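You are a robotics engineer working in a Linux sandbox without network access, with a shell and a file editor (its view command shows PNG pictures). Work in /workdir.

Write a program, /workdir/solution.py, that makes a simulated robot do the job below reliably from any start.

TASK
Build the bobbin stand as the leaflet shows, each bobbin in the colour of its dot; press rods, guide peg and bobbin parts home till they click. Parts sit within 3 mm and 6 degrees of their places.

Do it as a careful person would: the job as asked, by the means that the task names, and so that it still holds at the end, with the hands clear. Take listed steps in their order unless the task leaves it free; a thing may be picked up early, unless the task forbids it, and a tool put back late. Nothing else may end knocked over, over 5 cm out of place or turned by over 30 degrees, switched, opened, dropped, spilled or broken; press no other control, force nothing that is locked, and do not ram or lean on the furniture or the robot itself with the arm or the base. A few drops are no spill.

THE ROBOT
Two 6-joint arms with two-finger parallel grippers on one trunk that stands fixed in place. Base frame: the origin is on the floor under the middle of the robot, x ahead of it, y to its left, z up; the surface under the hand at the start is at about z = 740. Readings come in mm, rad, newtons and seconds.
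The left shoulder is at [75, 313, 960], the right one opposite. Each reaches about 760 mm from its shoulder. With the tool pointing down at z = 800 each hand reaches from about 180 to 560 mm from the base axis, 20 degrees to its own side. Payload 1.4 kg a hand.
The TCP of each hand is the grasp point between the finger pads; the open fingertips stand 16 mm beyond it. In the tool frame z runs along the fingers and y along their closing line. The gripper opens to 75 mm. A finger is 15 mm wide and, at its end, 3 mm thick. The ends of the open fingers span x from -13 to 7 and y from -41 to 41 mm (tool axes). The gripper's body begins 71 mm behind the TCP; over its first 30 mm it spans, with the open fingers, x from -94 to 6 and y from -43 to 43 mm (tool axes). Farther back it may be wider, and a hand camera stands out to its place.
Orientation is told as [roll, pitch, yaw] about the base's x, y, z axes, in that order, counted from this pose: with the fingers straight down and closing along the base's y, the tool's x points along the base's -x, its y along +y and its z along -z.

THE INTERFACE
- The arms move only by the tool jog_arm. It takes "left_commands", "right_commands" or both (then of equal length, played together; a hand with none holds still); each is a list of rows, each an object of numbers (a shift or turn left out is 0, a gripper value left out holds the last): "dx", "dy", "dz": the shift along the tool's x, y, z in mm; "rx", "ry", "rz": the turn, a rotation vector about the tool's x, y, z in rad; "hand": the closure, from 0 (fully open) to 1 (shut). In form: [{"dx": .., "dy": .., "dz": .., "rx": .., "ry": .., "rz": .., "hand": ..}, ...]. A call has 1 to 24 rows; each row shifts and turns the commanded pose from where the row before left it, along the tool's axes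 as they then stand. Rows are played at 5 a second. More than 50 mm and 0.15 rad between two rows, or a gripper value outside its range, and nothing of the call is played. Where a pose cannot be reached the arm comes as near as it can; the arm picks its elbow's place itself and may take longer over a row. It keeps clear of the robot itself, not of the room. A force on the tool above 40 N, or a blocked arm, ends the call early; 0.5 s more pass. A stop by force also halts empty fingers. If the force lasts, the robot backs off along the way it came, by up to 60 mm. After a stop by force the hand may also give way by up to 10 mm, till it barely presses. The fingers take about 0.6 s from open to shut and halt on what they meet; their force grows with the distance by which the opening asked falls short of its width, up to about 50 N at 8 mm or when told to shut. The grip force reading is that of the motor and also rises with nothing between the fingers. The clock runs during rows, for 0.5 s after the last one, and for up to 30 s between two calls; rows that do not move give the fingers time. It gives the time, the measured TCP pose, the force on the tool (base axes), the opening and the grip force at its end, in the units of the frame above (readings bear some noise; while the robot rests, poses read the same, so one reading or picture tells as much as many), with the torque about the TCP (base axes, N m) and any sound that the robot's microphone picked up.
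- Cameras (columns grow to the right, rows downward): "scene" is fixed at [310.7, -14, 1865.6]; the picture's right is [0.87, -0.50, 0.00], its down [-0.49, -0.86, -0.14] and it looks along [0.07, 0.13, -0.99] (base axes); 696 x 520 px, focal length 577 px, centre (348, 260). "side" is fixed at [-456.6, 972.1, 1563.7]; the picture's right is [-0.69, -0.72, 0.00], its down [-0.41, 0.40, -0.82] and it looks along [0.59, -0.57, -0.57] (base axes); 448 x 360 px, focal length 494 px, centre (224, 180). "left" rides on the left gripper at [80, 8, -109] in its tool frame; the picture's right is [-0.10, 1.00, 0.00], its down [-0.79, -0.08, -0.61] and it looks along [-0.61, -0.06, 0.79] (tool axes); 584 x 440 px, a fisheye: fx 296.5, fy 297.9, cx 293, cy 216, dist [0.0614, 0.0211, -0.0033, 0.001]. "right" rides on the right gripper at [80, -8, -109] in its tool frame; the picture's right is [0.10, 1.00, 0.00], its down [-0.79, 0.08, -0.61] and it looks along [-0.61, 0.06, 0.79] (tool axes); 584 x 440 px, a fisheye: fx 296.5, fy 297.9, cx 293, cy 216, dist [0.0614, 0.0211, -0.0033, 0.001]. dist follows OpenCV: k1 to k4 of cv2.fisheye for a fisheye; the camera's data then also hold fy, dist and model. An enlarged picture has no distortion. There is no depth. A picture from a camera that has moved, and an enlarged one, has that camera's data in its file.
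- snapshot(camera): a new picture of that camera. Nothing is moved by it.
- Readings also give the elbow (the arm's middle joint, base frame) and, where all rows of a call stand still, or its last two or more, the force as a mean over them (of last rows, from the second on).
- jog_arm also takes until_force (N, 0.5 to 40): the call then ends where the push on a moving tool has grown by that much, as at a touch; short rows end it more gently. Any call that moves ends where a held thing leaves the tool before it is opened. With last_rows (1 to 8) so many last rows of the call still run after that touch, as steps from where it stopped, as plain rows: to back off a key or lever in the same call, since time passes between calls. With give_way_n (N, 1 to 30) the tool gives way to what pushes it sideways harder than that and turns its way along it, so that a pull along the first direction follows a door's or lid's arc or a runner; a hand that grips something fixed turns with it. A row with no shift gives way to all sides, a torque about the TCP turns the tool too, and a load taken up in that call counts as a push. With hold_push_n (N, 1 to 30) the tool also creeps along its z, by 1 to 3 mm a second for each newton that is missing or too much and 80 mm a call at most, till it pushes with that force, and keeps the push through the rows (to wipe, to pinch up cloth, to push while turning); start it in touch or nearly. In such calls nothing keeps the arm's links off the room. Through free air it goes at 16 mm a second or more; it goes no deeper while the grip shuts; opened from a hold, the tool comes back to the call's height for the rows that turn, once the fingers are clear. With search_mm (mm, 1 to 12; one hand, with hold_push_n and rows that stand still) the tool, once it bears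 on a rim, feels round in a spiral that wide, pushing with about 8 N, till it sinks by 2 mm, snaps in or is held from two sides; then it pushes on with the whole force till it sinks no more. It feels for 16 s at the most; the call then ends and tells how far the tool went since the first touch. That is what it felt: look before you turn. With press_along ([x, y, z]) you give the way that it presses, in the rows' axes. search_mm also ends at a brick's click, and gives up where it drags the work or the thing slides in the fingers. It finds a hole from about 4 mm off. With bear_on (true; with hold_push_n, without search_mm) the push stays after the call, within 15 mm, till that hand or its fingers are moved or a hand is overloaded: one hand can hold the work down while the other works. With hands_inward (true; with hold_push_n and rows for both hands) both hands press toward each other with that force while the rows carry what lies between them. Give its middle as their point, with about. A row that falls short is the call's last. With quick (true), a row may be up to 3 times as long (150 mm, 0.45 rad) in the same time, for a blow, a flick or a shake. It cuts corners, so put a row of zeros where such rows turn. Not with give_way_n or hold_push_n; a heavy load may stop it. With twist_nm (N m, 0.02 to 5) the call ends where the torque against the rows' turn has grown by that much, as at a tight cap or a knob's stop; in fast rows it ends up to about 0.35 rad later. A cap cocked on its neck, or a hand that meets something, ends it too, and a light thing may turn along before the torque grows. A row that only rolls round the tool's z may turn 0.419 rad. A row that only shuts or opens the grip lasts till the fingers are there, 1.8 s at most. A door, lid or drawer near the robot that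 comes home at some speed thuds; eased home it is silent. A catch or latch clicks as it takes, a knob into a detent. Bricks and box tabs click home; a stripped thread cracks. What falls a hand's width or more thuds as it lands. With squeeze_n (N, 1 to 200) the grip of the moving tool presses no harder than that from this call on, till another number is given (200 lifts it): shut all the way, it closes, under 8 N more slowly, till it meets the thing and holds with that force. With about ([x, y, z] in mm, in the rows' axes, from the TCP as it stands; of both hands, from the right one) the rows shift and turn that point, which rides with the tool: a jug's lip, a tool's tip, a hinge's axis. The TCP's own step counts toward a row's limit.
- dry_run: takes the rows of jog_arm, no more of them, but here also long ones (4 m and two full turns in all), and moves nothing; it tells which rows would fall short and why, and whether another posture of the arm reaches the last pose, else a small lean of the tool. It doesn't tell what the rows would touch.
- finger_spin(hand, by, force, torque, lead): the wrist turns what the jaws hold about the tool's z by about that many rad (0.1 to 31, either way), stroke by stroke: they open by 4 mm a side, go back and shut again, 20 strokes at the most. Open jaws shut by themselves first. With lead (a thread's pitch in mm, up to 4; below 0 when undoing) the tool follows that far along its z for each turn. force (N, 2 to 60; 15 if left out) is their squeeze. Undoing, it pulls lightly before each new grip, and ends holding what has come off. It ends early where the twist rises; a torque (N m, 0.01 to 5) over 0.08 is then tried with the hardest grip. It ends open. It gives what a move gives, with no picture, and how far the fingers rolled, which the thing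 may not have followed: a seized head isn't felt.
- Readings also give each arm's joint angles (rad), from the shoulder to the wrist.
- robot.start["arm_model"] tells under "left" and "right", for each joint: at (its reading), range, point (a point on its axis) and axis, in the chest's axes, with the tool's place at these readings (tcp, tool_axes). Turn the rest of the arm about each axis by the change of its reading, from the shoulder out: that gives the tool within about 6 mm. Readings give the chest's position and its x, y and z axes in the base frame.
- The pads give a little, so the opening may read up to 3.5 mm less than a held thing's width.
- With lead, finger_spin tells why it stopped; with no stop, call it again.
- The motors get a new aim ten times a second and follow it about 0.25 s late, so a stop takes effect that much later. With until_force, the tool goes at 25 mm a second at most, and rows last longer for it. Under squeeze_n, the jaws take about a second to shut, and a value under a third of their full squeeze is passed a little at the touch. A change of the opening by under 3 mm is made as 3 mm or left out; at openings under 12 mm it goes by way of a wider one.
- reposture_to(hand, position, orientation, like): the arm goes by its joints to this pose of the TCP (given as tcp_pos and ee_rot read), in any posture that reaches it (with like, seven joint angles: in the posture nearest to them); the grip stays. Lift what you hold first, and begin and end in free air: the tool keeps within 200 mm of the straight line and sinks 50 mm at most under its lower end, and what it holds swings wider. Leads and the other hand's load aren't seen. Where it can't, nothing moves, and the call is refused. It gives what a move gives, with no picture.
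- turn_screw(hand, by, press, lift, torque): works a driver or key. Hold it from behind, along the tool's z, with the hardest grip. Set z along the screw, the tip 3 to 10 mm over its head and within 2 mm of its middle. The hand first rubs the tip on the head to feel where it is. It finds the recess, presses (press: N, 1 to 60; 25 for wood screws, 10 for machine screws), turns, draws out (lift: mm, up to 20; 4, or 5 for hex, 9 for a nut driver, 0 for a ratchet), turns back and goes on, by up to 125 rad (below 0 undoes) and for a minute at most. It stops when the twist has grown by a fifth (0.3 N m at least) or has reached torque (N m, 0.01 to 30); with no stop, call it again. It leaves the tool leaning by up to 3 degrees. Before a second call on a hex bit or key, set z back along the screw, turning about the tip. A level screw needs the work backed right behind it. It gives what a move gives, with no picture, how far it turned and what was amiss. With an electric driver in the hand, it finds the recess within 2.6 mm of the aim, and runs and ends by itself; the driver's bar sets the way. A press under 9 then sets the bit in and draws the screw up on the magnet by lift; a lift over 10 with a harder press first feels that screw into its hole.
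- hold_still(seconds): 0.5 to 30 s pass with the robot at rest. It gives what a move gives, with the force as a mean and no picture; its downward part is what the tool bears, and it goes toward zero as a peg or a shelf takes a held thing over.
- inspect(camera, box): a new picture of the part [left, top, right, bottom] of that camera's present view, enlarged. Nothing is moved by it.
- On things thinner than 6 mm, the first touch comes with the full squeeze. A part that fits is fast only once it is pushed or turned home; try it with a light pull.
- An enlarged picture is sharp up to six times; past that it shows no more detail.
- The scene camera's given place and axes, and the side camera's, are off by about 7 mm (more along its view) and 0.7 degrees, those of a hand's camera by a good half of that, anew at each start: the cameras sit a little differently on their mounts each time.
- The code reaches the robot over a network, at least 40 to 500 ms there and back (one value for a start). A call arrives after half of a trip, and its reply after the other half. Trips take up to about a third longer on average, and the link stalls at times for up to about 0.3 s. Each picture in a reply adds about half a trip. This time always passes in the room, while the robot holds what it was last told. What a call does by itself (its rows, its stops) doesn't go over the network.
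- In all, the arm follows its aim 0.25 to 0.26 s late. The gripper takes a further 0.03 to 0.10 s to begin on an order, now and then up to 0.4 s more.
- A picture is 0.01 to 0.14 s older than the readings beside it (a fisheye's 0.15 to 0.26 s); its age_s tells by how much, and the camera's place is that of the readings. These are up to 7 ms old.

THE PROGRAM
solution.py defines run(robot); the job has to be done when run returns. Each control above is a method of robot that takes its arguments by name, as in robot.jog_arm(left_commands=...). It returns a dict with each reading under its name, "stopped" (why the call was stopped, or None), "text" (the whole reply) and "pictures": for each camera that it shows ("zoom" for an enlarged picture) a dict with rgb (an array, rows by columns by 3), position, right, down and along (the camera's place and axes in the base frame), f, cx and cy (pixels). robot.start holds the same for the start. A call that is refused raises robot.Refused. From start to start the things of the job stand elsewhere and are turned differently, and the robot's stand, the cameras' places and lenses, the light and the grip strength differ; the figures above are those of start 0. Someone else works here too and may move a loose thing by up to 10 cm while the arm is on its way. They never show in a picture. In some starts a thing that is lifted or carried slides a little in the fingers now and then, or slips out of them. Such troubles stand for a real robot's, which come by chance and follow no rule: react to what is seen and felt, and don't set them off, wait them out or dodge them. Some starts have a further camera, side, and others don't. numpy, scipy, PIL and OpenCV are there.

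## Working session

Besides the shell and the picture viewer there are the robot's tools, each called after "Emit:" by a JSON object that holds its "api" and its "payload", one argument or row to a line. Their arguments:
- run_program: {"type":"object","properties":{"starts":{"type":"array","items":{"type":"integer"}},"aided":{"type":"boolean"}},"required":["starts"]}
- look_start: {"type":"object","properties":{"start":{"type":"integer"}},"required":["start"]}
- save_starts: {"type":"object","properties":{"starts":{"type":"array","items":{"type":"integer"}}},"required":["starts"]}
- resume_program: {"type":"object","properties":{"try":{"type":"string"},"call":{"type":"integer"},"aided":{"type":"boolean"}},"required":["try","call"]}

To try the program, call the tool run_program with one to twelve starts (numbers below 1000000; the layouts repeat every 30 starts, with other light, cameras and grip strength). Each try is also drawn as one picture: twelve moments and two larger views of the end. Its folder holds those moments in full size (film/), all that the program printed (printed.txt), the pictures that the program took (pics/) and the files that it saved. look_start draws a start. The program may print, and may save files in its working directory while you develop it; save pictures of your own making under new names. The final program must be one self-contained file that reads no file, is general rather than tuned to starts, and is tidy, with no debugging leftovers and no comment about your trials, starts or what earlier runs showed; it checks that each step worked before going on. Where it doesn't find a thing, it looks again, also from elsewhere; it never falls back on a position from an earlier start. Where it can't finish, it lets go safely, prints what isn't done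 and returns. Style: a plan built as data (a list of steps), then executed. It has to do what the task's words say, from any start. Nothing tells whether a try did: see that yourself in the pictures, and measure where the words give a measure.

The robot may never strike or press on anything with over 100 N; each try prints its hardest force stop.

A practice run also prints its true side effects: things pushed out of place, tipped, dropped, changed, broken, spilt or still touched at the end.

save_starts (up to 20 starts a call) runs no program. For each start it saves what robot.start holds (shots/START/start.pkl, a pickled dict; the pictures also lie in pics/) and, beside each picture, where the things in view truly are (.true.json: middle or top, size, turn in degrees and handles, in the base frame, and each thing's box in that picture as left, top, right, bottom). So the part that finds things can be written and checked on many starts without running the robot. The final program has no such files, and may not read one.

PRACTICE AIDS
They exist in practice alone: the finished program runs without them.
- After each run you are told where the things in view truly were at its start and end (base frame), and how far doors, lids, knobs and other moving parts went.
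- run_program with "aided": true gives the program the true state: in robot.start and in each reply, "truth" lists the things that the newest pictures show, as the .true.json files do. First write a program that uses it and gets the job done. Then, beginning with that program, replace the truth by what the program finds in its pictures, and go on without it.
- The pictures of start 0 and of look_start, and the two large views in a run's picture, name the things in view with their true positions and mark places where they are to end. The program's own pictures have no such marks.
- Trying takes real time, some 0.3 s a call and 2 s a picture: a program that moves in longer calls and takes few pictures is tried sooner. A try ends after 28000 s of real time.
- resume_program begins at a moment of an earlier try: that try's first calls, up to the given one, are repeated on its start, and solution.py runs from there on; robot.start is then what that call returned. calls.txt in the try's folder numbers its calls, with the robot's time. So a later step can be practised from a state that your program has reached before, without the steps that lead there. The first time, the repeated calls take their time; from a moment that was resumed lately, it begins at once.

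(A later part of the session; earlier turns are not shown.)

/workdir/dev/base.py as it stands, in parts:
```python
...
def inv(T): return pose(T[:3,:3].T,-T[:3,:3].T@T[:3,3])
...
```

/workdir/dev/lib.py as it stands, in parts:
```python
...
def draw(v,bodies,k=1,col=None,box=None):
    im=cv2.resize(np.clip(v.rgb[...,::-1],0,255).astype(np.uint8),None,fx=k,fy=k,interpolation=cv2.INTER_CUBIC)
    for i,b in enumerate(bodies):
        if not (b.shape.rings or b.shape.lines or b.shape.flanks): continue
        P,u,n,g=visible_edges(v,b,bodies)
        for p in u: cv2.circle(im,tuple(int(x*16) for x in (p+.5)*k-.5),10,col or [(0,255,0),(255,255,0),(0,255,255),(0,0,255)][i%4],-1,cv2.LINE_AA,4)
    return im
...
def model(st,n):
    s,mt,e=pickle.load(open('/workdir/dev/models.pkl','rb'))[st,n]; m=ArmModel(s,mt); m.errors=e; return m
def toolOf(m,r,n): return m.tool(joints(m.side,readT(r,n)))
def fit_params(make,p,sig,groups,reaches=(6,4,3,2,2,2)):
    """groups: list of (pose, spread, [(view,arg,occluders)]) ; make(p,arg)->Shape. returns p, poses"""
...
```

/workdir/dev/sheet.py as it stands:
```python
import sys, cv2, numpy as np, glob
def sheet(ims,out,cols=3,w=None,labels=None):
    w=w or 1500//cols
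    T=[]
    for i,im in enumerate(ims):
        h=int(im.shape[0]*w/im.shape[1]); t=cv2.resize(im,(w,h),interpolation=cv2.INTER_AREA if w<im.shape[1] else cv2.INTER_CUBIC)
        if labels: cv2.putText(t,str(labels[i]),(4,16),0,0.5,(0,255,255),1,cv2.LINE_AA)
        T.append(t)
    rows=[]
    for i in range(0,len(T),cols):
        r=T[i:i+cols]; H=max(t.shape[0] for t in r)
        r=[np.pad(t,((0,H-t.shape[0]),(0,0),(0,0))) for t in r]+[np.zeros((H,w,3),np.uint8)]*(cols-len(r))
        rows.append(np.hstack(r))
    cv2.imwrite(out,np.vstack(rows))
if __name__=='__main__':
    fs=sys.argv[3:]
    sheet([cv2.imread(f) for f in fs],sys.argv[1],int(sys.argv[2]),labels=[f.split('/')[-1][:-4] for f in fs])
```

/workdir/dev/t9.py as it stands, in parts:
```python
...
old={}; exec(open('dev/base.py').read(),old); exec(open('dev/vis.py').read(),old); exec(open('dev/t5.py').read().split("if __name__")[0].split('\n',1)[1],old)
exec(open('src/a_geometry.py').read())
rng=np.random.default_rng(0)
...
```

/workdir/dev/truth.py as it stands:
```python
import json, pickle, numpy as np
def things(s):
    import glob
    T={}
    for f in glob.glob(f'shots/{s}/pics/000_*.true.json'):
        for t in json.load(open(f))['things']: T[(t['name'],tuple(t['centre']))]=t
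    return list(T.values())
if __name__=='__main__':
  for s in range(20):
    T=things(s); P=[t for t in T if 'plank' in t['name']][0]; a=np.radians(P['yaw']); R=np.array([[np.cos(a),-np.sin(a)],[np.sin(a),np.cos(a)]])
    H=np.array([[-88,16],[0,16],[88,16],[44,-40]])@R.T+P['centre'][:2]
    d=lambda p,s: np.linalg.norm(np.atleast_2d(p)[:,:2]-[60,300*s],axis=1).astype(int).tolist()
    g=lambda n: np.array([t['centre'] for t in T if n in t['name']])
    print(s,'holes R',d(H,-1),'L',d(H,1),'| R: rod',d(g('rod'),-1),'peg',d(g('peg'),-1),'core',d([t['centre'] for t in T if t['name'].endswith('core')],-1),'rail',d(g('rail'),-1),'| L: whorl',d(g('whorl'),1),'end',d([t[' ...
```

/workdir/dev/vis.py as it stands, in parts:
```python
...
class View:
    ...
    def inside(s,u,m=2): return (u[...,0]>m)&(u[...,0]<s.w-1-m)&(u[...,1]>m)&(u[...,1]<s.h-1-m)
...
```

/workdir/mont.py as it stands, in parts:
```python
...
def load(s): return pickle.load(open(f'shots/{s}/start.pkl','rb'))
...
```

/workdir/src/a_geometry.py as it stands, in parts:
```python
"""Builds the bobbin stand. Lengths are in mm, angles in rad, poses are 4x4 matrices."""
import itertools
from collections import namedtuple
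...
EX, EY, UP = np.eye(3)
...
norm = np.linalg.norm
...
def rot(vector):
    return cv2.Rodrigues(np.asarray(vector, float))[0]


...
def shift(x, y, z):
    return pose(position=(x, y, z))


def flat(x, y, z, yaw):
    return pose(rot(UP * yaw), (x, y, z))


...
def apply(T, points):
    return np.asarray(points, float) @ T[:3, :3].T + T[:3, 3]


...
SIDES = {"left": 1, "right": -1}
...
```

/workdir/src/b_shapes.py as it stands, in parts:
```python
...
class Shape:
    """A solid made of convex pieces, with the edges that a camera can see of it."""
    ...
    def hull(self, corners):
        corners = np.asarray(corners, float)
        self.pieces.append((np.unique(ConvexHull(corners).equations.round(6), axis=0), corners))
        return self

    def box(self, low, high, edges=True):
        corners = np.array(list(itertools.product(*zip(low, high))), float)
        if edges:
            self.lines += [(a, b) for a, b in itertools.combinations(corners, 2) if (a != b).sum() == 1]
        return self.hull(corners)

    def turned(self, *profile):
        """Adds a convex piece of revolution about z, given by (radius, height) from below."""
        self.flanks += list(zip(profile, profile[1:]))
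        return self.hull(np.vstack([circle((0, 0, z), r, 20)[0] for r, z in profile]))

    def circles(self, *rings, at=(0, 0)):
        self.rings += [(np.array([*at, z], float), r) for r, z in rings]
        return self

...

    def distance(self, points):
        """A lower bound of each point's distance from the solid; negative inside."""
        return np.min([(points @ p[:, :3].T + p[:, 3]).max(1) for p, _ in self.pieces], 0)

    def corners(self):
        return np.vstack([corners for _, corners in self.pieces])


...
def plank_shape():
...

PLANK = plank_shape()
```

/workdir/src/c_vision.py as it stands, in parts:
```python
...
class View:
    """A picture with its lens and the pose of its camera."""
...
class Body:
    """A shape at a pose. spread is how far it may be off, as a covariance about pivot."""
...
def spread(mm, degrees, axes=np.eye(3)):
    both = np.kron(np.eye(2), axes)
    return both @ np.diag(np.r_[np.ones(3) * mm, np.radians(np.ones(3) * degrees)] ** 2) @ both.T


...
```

View /workdir/pics/a.png

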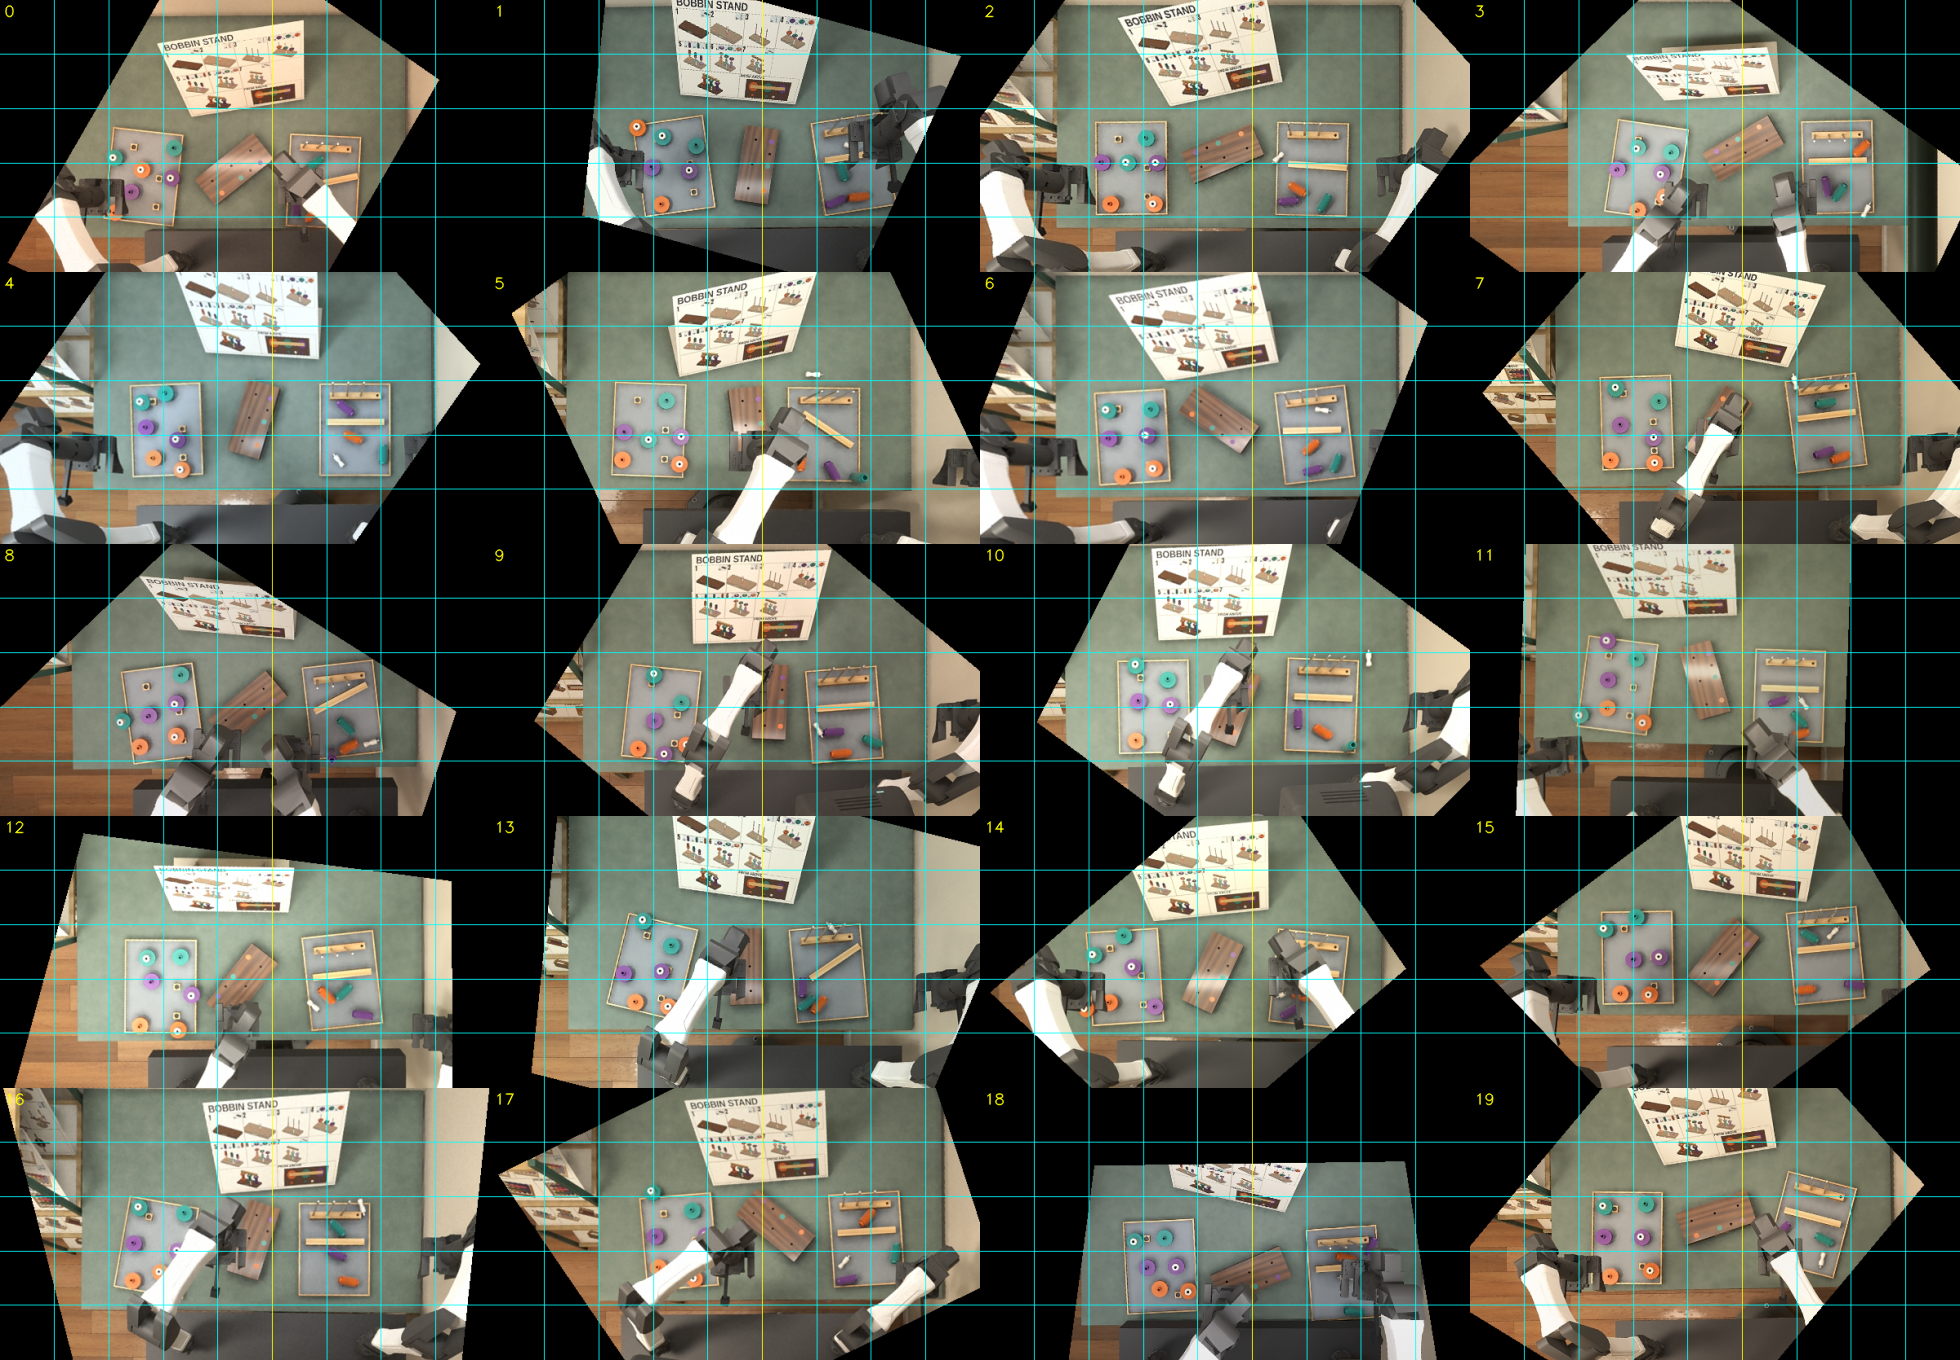

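```bash
cd /workdir
python3 - <<'EOF'
p='src/b_shapes.py'; s=open(p).read()
s=s.replace('''        self.pieces.append((np.unique(ConvexHull(corners).equations.round(6), axis=0), corners))
''','''        bounds = np.r_[np.c_[np.eye(3), -corners.max(0)], np.c_[-np.eye(3), corners.min(0)]]
        self.pieces.append((np.unique(np.r_[ConvexHull(corners).equations, bounds].round(6), axis=0), corners))
''')
s=s.replace('''    def distance(self, points):
        """A lower bound of each point's distance from the solid; negative inside."""
        return np.min([(points @ p[:, :3].T + p[:, 3]).max(1) for p, _ in self.pieces], 0)

    def corners(self):
        return np.vstack([corners for _, corners in self.pieces])
''','''    def gap(self, points, enough):
        """A lower bound of the distance to the nearest of the points, or enough if that is less."""
        for planes, corners in self.pieces:
            near = points[((points > corners.min(0) - enough) & (points < corners.max(0) + enough)).all(1)]
            if len(near):
                enough = min(enough, (near @ planes[:, :3].T + planes[:, 3]).max(1).min())
        return enough

    @functools.cached_property
    def corners(self):
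        return np.vstack([corners for _, corners in self.pieces])

    @functools.cached_property
    def skin(self):
        """Points all over the surface, a few millimetres apart."""
        step = np.clip(np.ptp(self.corners, axis=0).max() / 50, 4, 7)
        points = []
        for _, corners in self.pieces:
            for face in corners[ConvexHull(corners).simplices]:
                n = int(norm(face - np.roll(face, 1, 0), axis=1).max() / (0.6 * step)) + 1
                shares = np.array([(i, j, n - i - j) for i in range(n + 1) for j in range(n + 1 - i)]) / n
                points.append(shares @ face)
        points = np.vstack(points)
        return points[np.unique(np.floor(points / step + 0.5), axis=0, return_index=True)[1]]
''')
s=s[:s.index('PLANK = plank_shape()')]+'''def disc(shape):
    return shape.turned((29, 10), (30, 11), (30, 17), (29, 18)).circles((30, 11), (30, 17), (29, 18))


def tray_shape():
    shape = Shape()
    for s in (1, -1):
        shape.box(*np.sort([(s * 124, -170, 0), (s * 130, 170, 17)], 0))
        shape.box(*np.sort([(-124, s * 164, 0), (124, s * 170, 17)], 0))
    return shape


def finger_pieces(shape, sign=1, half=0.0):
    """Adds one finger, its outline given as x, z and the y of its inner and outer faces."""
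    tip, neck = [(7, 16, 0, 3), (-4, 16, 0, 3)], [(7, -10, 0.5, 7.3), (-29, -10, 1, 7.3)]
    waist = [(7, -36, 1, 18), (-56, -36, 2, 14)]
    heel = [(7, -50, 1.5, 24), (-94, -52, 2, 22), (7, -64, 2, 24), (-94, -64, 2, 24)]
    for outline in (tip + neck, neck + waist, waist + heel):
        shape.hull([(x, sign * (half + y), z) for x, z, *faces in outline for y in faces])
    return shape


def palm_pieces(shape):
    """Adds the gripper's body, its motor and the camera with its stalk."""
    shape.box((-94, -48, -98), (8, 48, -64), edges=False).box((-88, -31, -195), (-13, 31, -98), edges=False)
    shape.box((-14, -12, -125), (75, 12, -113), edges=False)
    cube = np.array(list(itertools.product((-13, 13), (-21, 21), (-13, 13))))
    return shape.hull(cube @ rot(EY * 0.657) + (86, 0, -122))


@functools.lru_cache(None)
def gripper_shape(width):
    """The whole gripper at an opening, with the finger edges that its own camera sees."""
    shape = palm_pieces(Shape())
    for sign in (1, -1):
        finger_pieces(shape, sign, width / 2)
    return shape


def finger_outline(width):
    """The edges of the fingers that stand against the background in their own camera's picture."""
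    shape = Shape()
    lines = [((-6, -0.15, 14), (-37.9, 1.56, -20)), ((7, 3.3, 14), (7, 7.04, -7)), ((7, 8.38, -13), (7, 21.84, -45)),
             ((6.3, 0.3, 16), (6.3, 2.3, 16)), ((5, 0.23, 16), (-3, 0.23, 16))]
    shape.lines = [(np.array(line) + (0, width / 2, 0)) * (1, sign, 1) for line in lines for sign in (1, -1)]
    return shape


FINGER, PALM = finger_pieces(Shape()), palm_pieces(Shape())
PLANK = plank_shape()
TRAY_RIM = tray_shape()
RACK = Shape().box((-100, -15, 0), (100, 15, 24))
LEAFLET = Shape().hull([(x, y, z) for x, z in ((0, 0), (150, 260), (200, 0)) for y in (-210, 210)])
RAIL = Shape().box((-105, -11, 0), (105, 11, 20))
ROD = Shape().turned((3, 0), (4, 1), (4, 147), (3, 148)).circles((3, 0), (3, 148))
PEG = (Shape().turned((3.8, 0), (4.5, 0.7), (4.5, 12)).turned((9, 12), (9, 26), (5.8, 38))
       .turned((5.8, 38), (9, 50.5), (8.7, 57.3), (5, 60)).circles((4.5, 0.7), (9, 12), (5, 60)))
WHORL = (disc(Shape()).turned((20, 0), (20, 4), (17, 10)).turned((7.8, 18), (7.8, 26.8), (6.6, 28))
         .circles((20, 0), (7.8, 18), (7.8, 26.8), (5, 28)))
END = (disc(Shape()).turned((6.6, 0), (7.8, 1.2), (7.8, 10)).turned((12.2, 18), (12.2, 29), (11.2, 30))
       .circles((6.6, 0), (12.2, 18), (12.2, 29), (5.4, 30)))
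CORE = (Shape().turned((11.5, 0), (12, 0.5), (12, 69.5), (11.5, 70)).turned((15.9, 8), (16.55, 8.7), (16.55, 61.3), (15.9, 62))
        .circles((12, 0.5), (8.6, 0), (15.9, 8), (15.9, 62), (12, 69.5), (8.6, 70)))
'''
open(p,'w').write(s)
p='src/a_geometry.py'; s=open(p).read(); s=s.replace("import itertools","import functools\nimport itertools"); open(p,'w').write(s)
EOF
cat > dev/t16.py <<'EOF'
exec(open('dev/lib.py').read())
from truth import things
print(sorted({(t['name'],tuple(t['size'])) for s in range(20) for t in things(s)}))
t=time.time()
for n in 'PLANK TRAY_RIM RACK LEAFLET RAIL ROD PEG WHORL END CORE'.split(): print(n,len(globals()[n].skin),round(time.time()-t,2))
log=pickle.load(open('runs/004_start0/log.pkl','rb')); M={n:model(0,n) for n in SIDES}; ims=[]
B=[Body(RACK,flat(448.4,-180,746,np.radians(-93))),Body(RAIL,flat(327,-198,746,np.radians(-79))),Body(TRAY_RIM,flat(348,483,740,np.radians(-97)))]+[Body(ROD,shift(*p,746)) for p in((452,-105),(450,-155),(447,-205))]
for tag,r,c in log:
    n='left' if tag[0]=='L' else 'right'
    if (tag=='R3' or tag=='L3') and ('dist' in c or len(ims)in(1,3)):
        T=toolOf(M[n],r,n); v=View(c,T@M[n].mount); ims.append(draw(v,B+[Body(gripper_shape(75),T)],2))
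sheet(ims,'pics/a.png',2,900)
EOF
python3 dev/t16.py
```

```text
[('beech top rail', (210.0, 22.0, 20.0)), ('bobbin core tray', (260.0, 340.0, 30.0)), ('bobbin end tray', (260.0, 340.0, 17.0)), ('bobbin stand plank', (270.0, 120.0, 30.0)), ('orange bobbin core', (33.0, 33.0, 70.0)), ('orange bobbin end', (60.0, 60.0, 30.0)), ('orange bobbin whorl', (60.0, 60.0, 28.0)), ('purple bobbin core', (33.0, 33.0, 70.0)), ('purple bobbin end', (60.0, 60.0, 30.0)), ('purple bobbin whorl', (60.0, 60.0, 28.0)), ('steel bobbin rod', (8.0, 8.0, 148.0)), ('teal bobbin core', (33.0, 33.0, 70.0)), ('teal bobbin end', (60.0, 60.0, 30.0)), ('teal bobbin whorl', (60.0, 60.0, 28.0)), ('white guide peg', (18.0, 18.0, 60.0))]
PLANK 3066 0.04
TRAY_RIM 1376 0.14
RACK 1498 0.16
LEAFLET 8266 0.21
RAIL 1162 0.24
ROD 306 0.34
PEG 248 0.35
WHORL 773 0.38
END 713 0.4
CORE 913 0.45
```

View /workdir/pics/a.png

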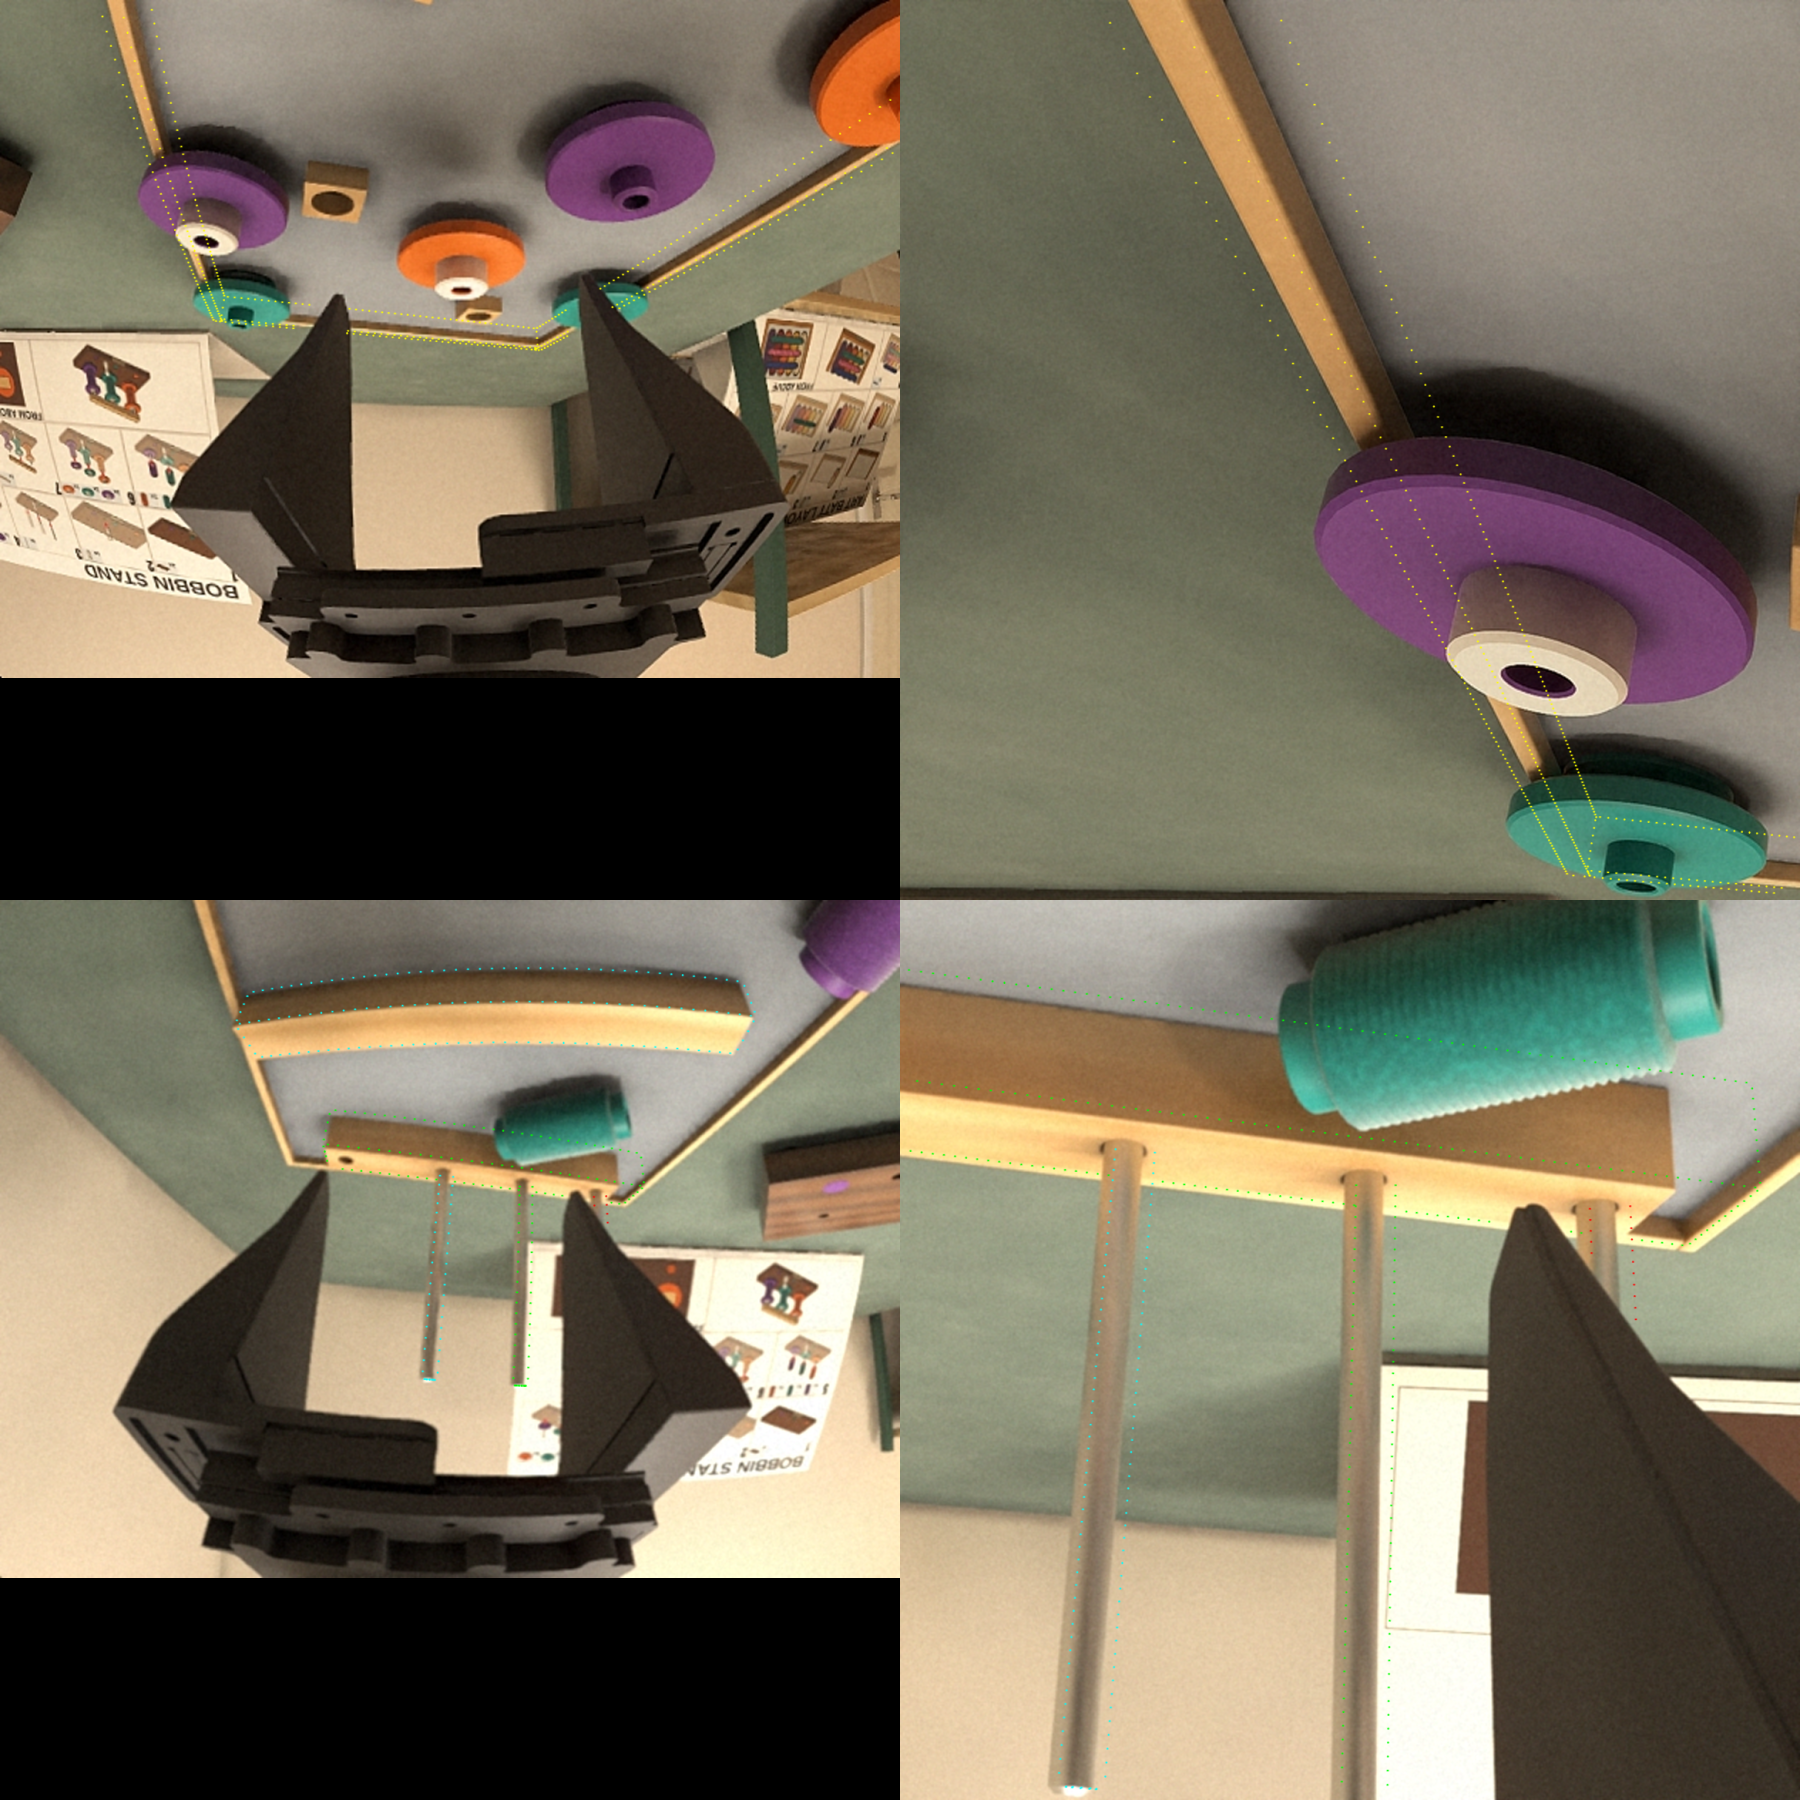

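```bash
cd /workdir; cat > dev/t16.py <<'EOF'
exec(open('dev/lib.py').read())
log=pickle.load(open('runs/004_start0/log.pkl','rb')); M={n:model(0,n) for n in SIDES}; ims=[]; V={}
for tag,r,c in log:
    n='left' if tag[0]=='L' else 'right'; T=toolOf(M[n],r,n); V.setdefault(tag,[]).append((View(c,T@M[n].mount),0,[Body(gripper_shape(75),T)]))
def tray(p,a):
    S=Shape(); w,h=p; sq=lambda a,b,z: np.array([[-a,-b,z],[a,-b,z],[a,b,z],[-a,b,z]],float)
    for c in (sq(130,170,h),sq(130-w,170-w,h)): S.lines+=list(zip(c,np.roll(c,1,0)))
    return S
p,Ts=fit_params(tray,[5,11],[2,3],[(flat(348,483,740,np.radians(-97)),spread((2,2,.3),(.2,.2,1)),V['L1'][:1]+V['L2'][:1]+V['L3'])],reaches=(12,8,6,4,2,2)); print(Ts[0][:3,3]); ims.append(draw(V['L3'][0][0],[Body(tray(p,0),Ts[0])],2))
def rack(p,a):
    S=Shape().box((-p[0],-p[1],0),(p[0],p[1],24))
    for x in p[2:6]: S.circles((p[6],24),at=(x,0))
    return S
p,Ts=fit_params(rack,[93,13,-78,-28,22,80,4.7],3,[(flat(448.4,-186,746,np.radians(-93)),spread((3,3,.5),(.2,.2,1)),V['R3'])],reaches=(20,12,8,6,4,2,2)); print(Ts[0][:3,3]); ims.append(draw(V['R3'][0][0],[Body(rack(p,0),Ts[0])],2))
sheet(ims,'pics/a.png',2,900)
from truth import things
for s in range(20):
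    T=things(s); tr=[t for t in T if 'core tray' in t['name']]
    if tr: print(s,tr[0]['yaw'],[apply(inv(flat(*tr[0]['centre'],np.radians(tr[0]['yaw']))),t['centre'])[:2].round().tolist() for t in T if 'rod' in t['name']])
EOF
python3 dev/t16.py
```

```text
match 0.57 p [ 4.71 14.14] 
   sd [0.03 0.3 ]
[350.2  483.68 740.03]
match 0.77 p [ 92.03  13.96 -80.86 -30.52  19.77  80.08   5.04] 
   sd [0.28 0.11 0.36 0.31 0.3  0.8  0.12]
[ 451.54 -187.84  746.18]
3 -89.0 [[-80.0, 119.0], [-30.0, 120.0], [20.0, 120.0]]
5 -90.0 [[-79.0, 120.0], [-29.0, 120.0], [21.0, 119.0]]
8 -84.0 [[-80.0, 120.0], [-30.0, 120.0], [21.0, 120.0]]
12 -84.0 [[-80.0, 120.0], [-30.0, 120.0], [21.0, 120.0]]
13 -85.0 [[-80.0, 119.0], [-31.0, 120.0], [20.0, 120.0]]
16 -90.0 [[-81.0, 119.0], [-31.0, 119.0], [19.0, 120.0]]
17 -87.0 [[-81.0, 119.0], [-31.0, 120.0], [19.0, 120.0]]
18 -86.0 [[-80.0, 120.0], [-30.0, 120.0], [19.0, 121.0]]
```

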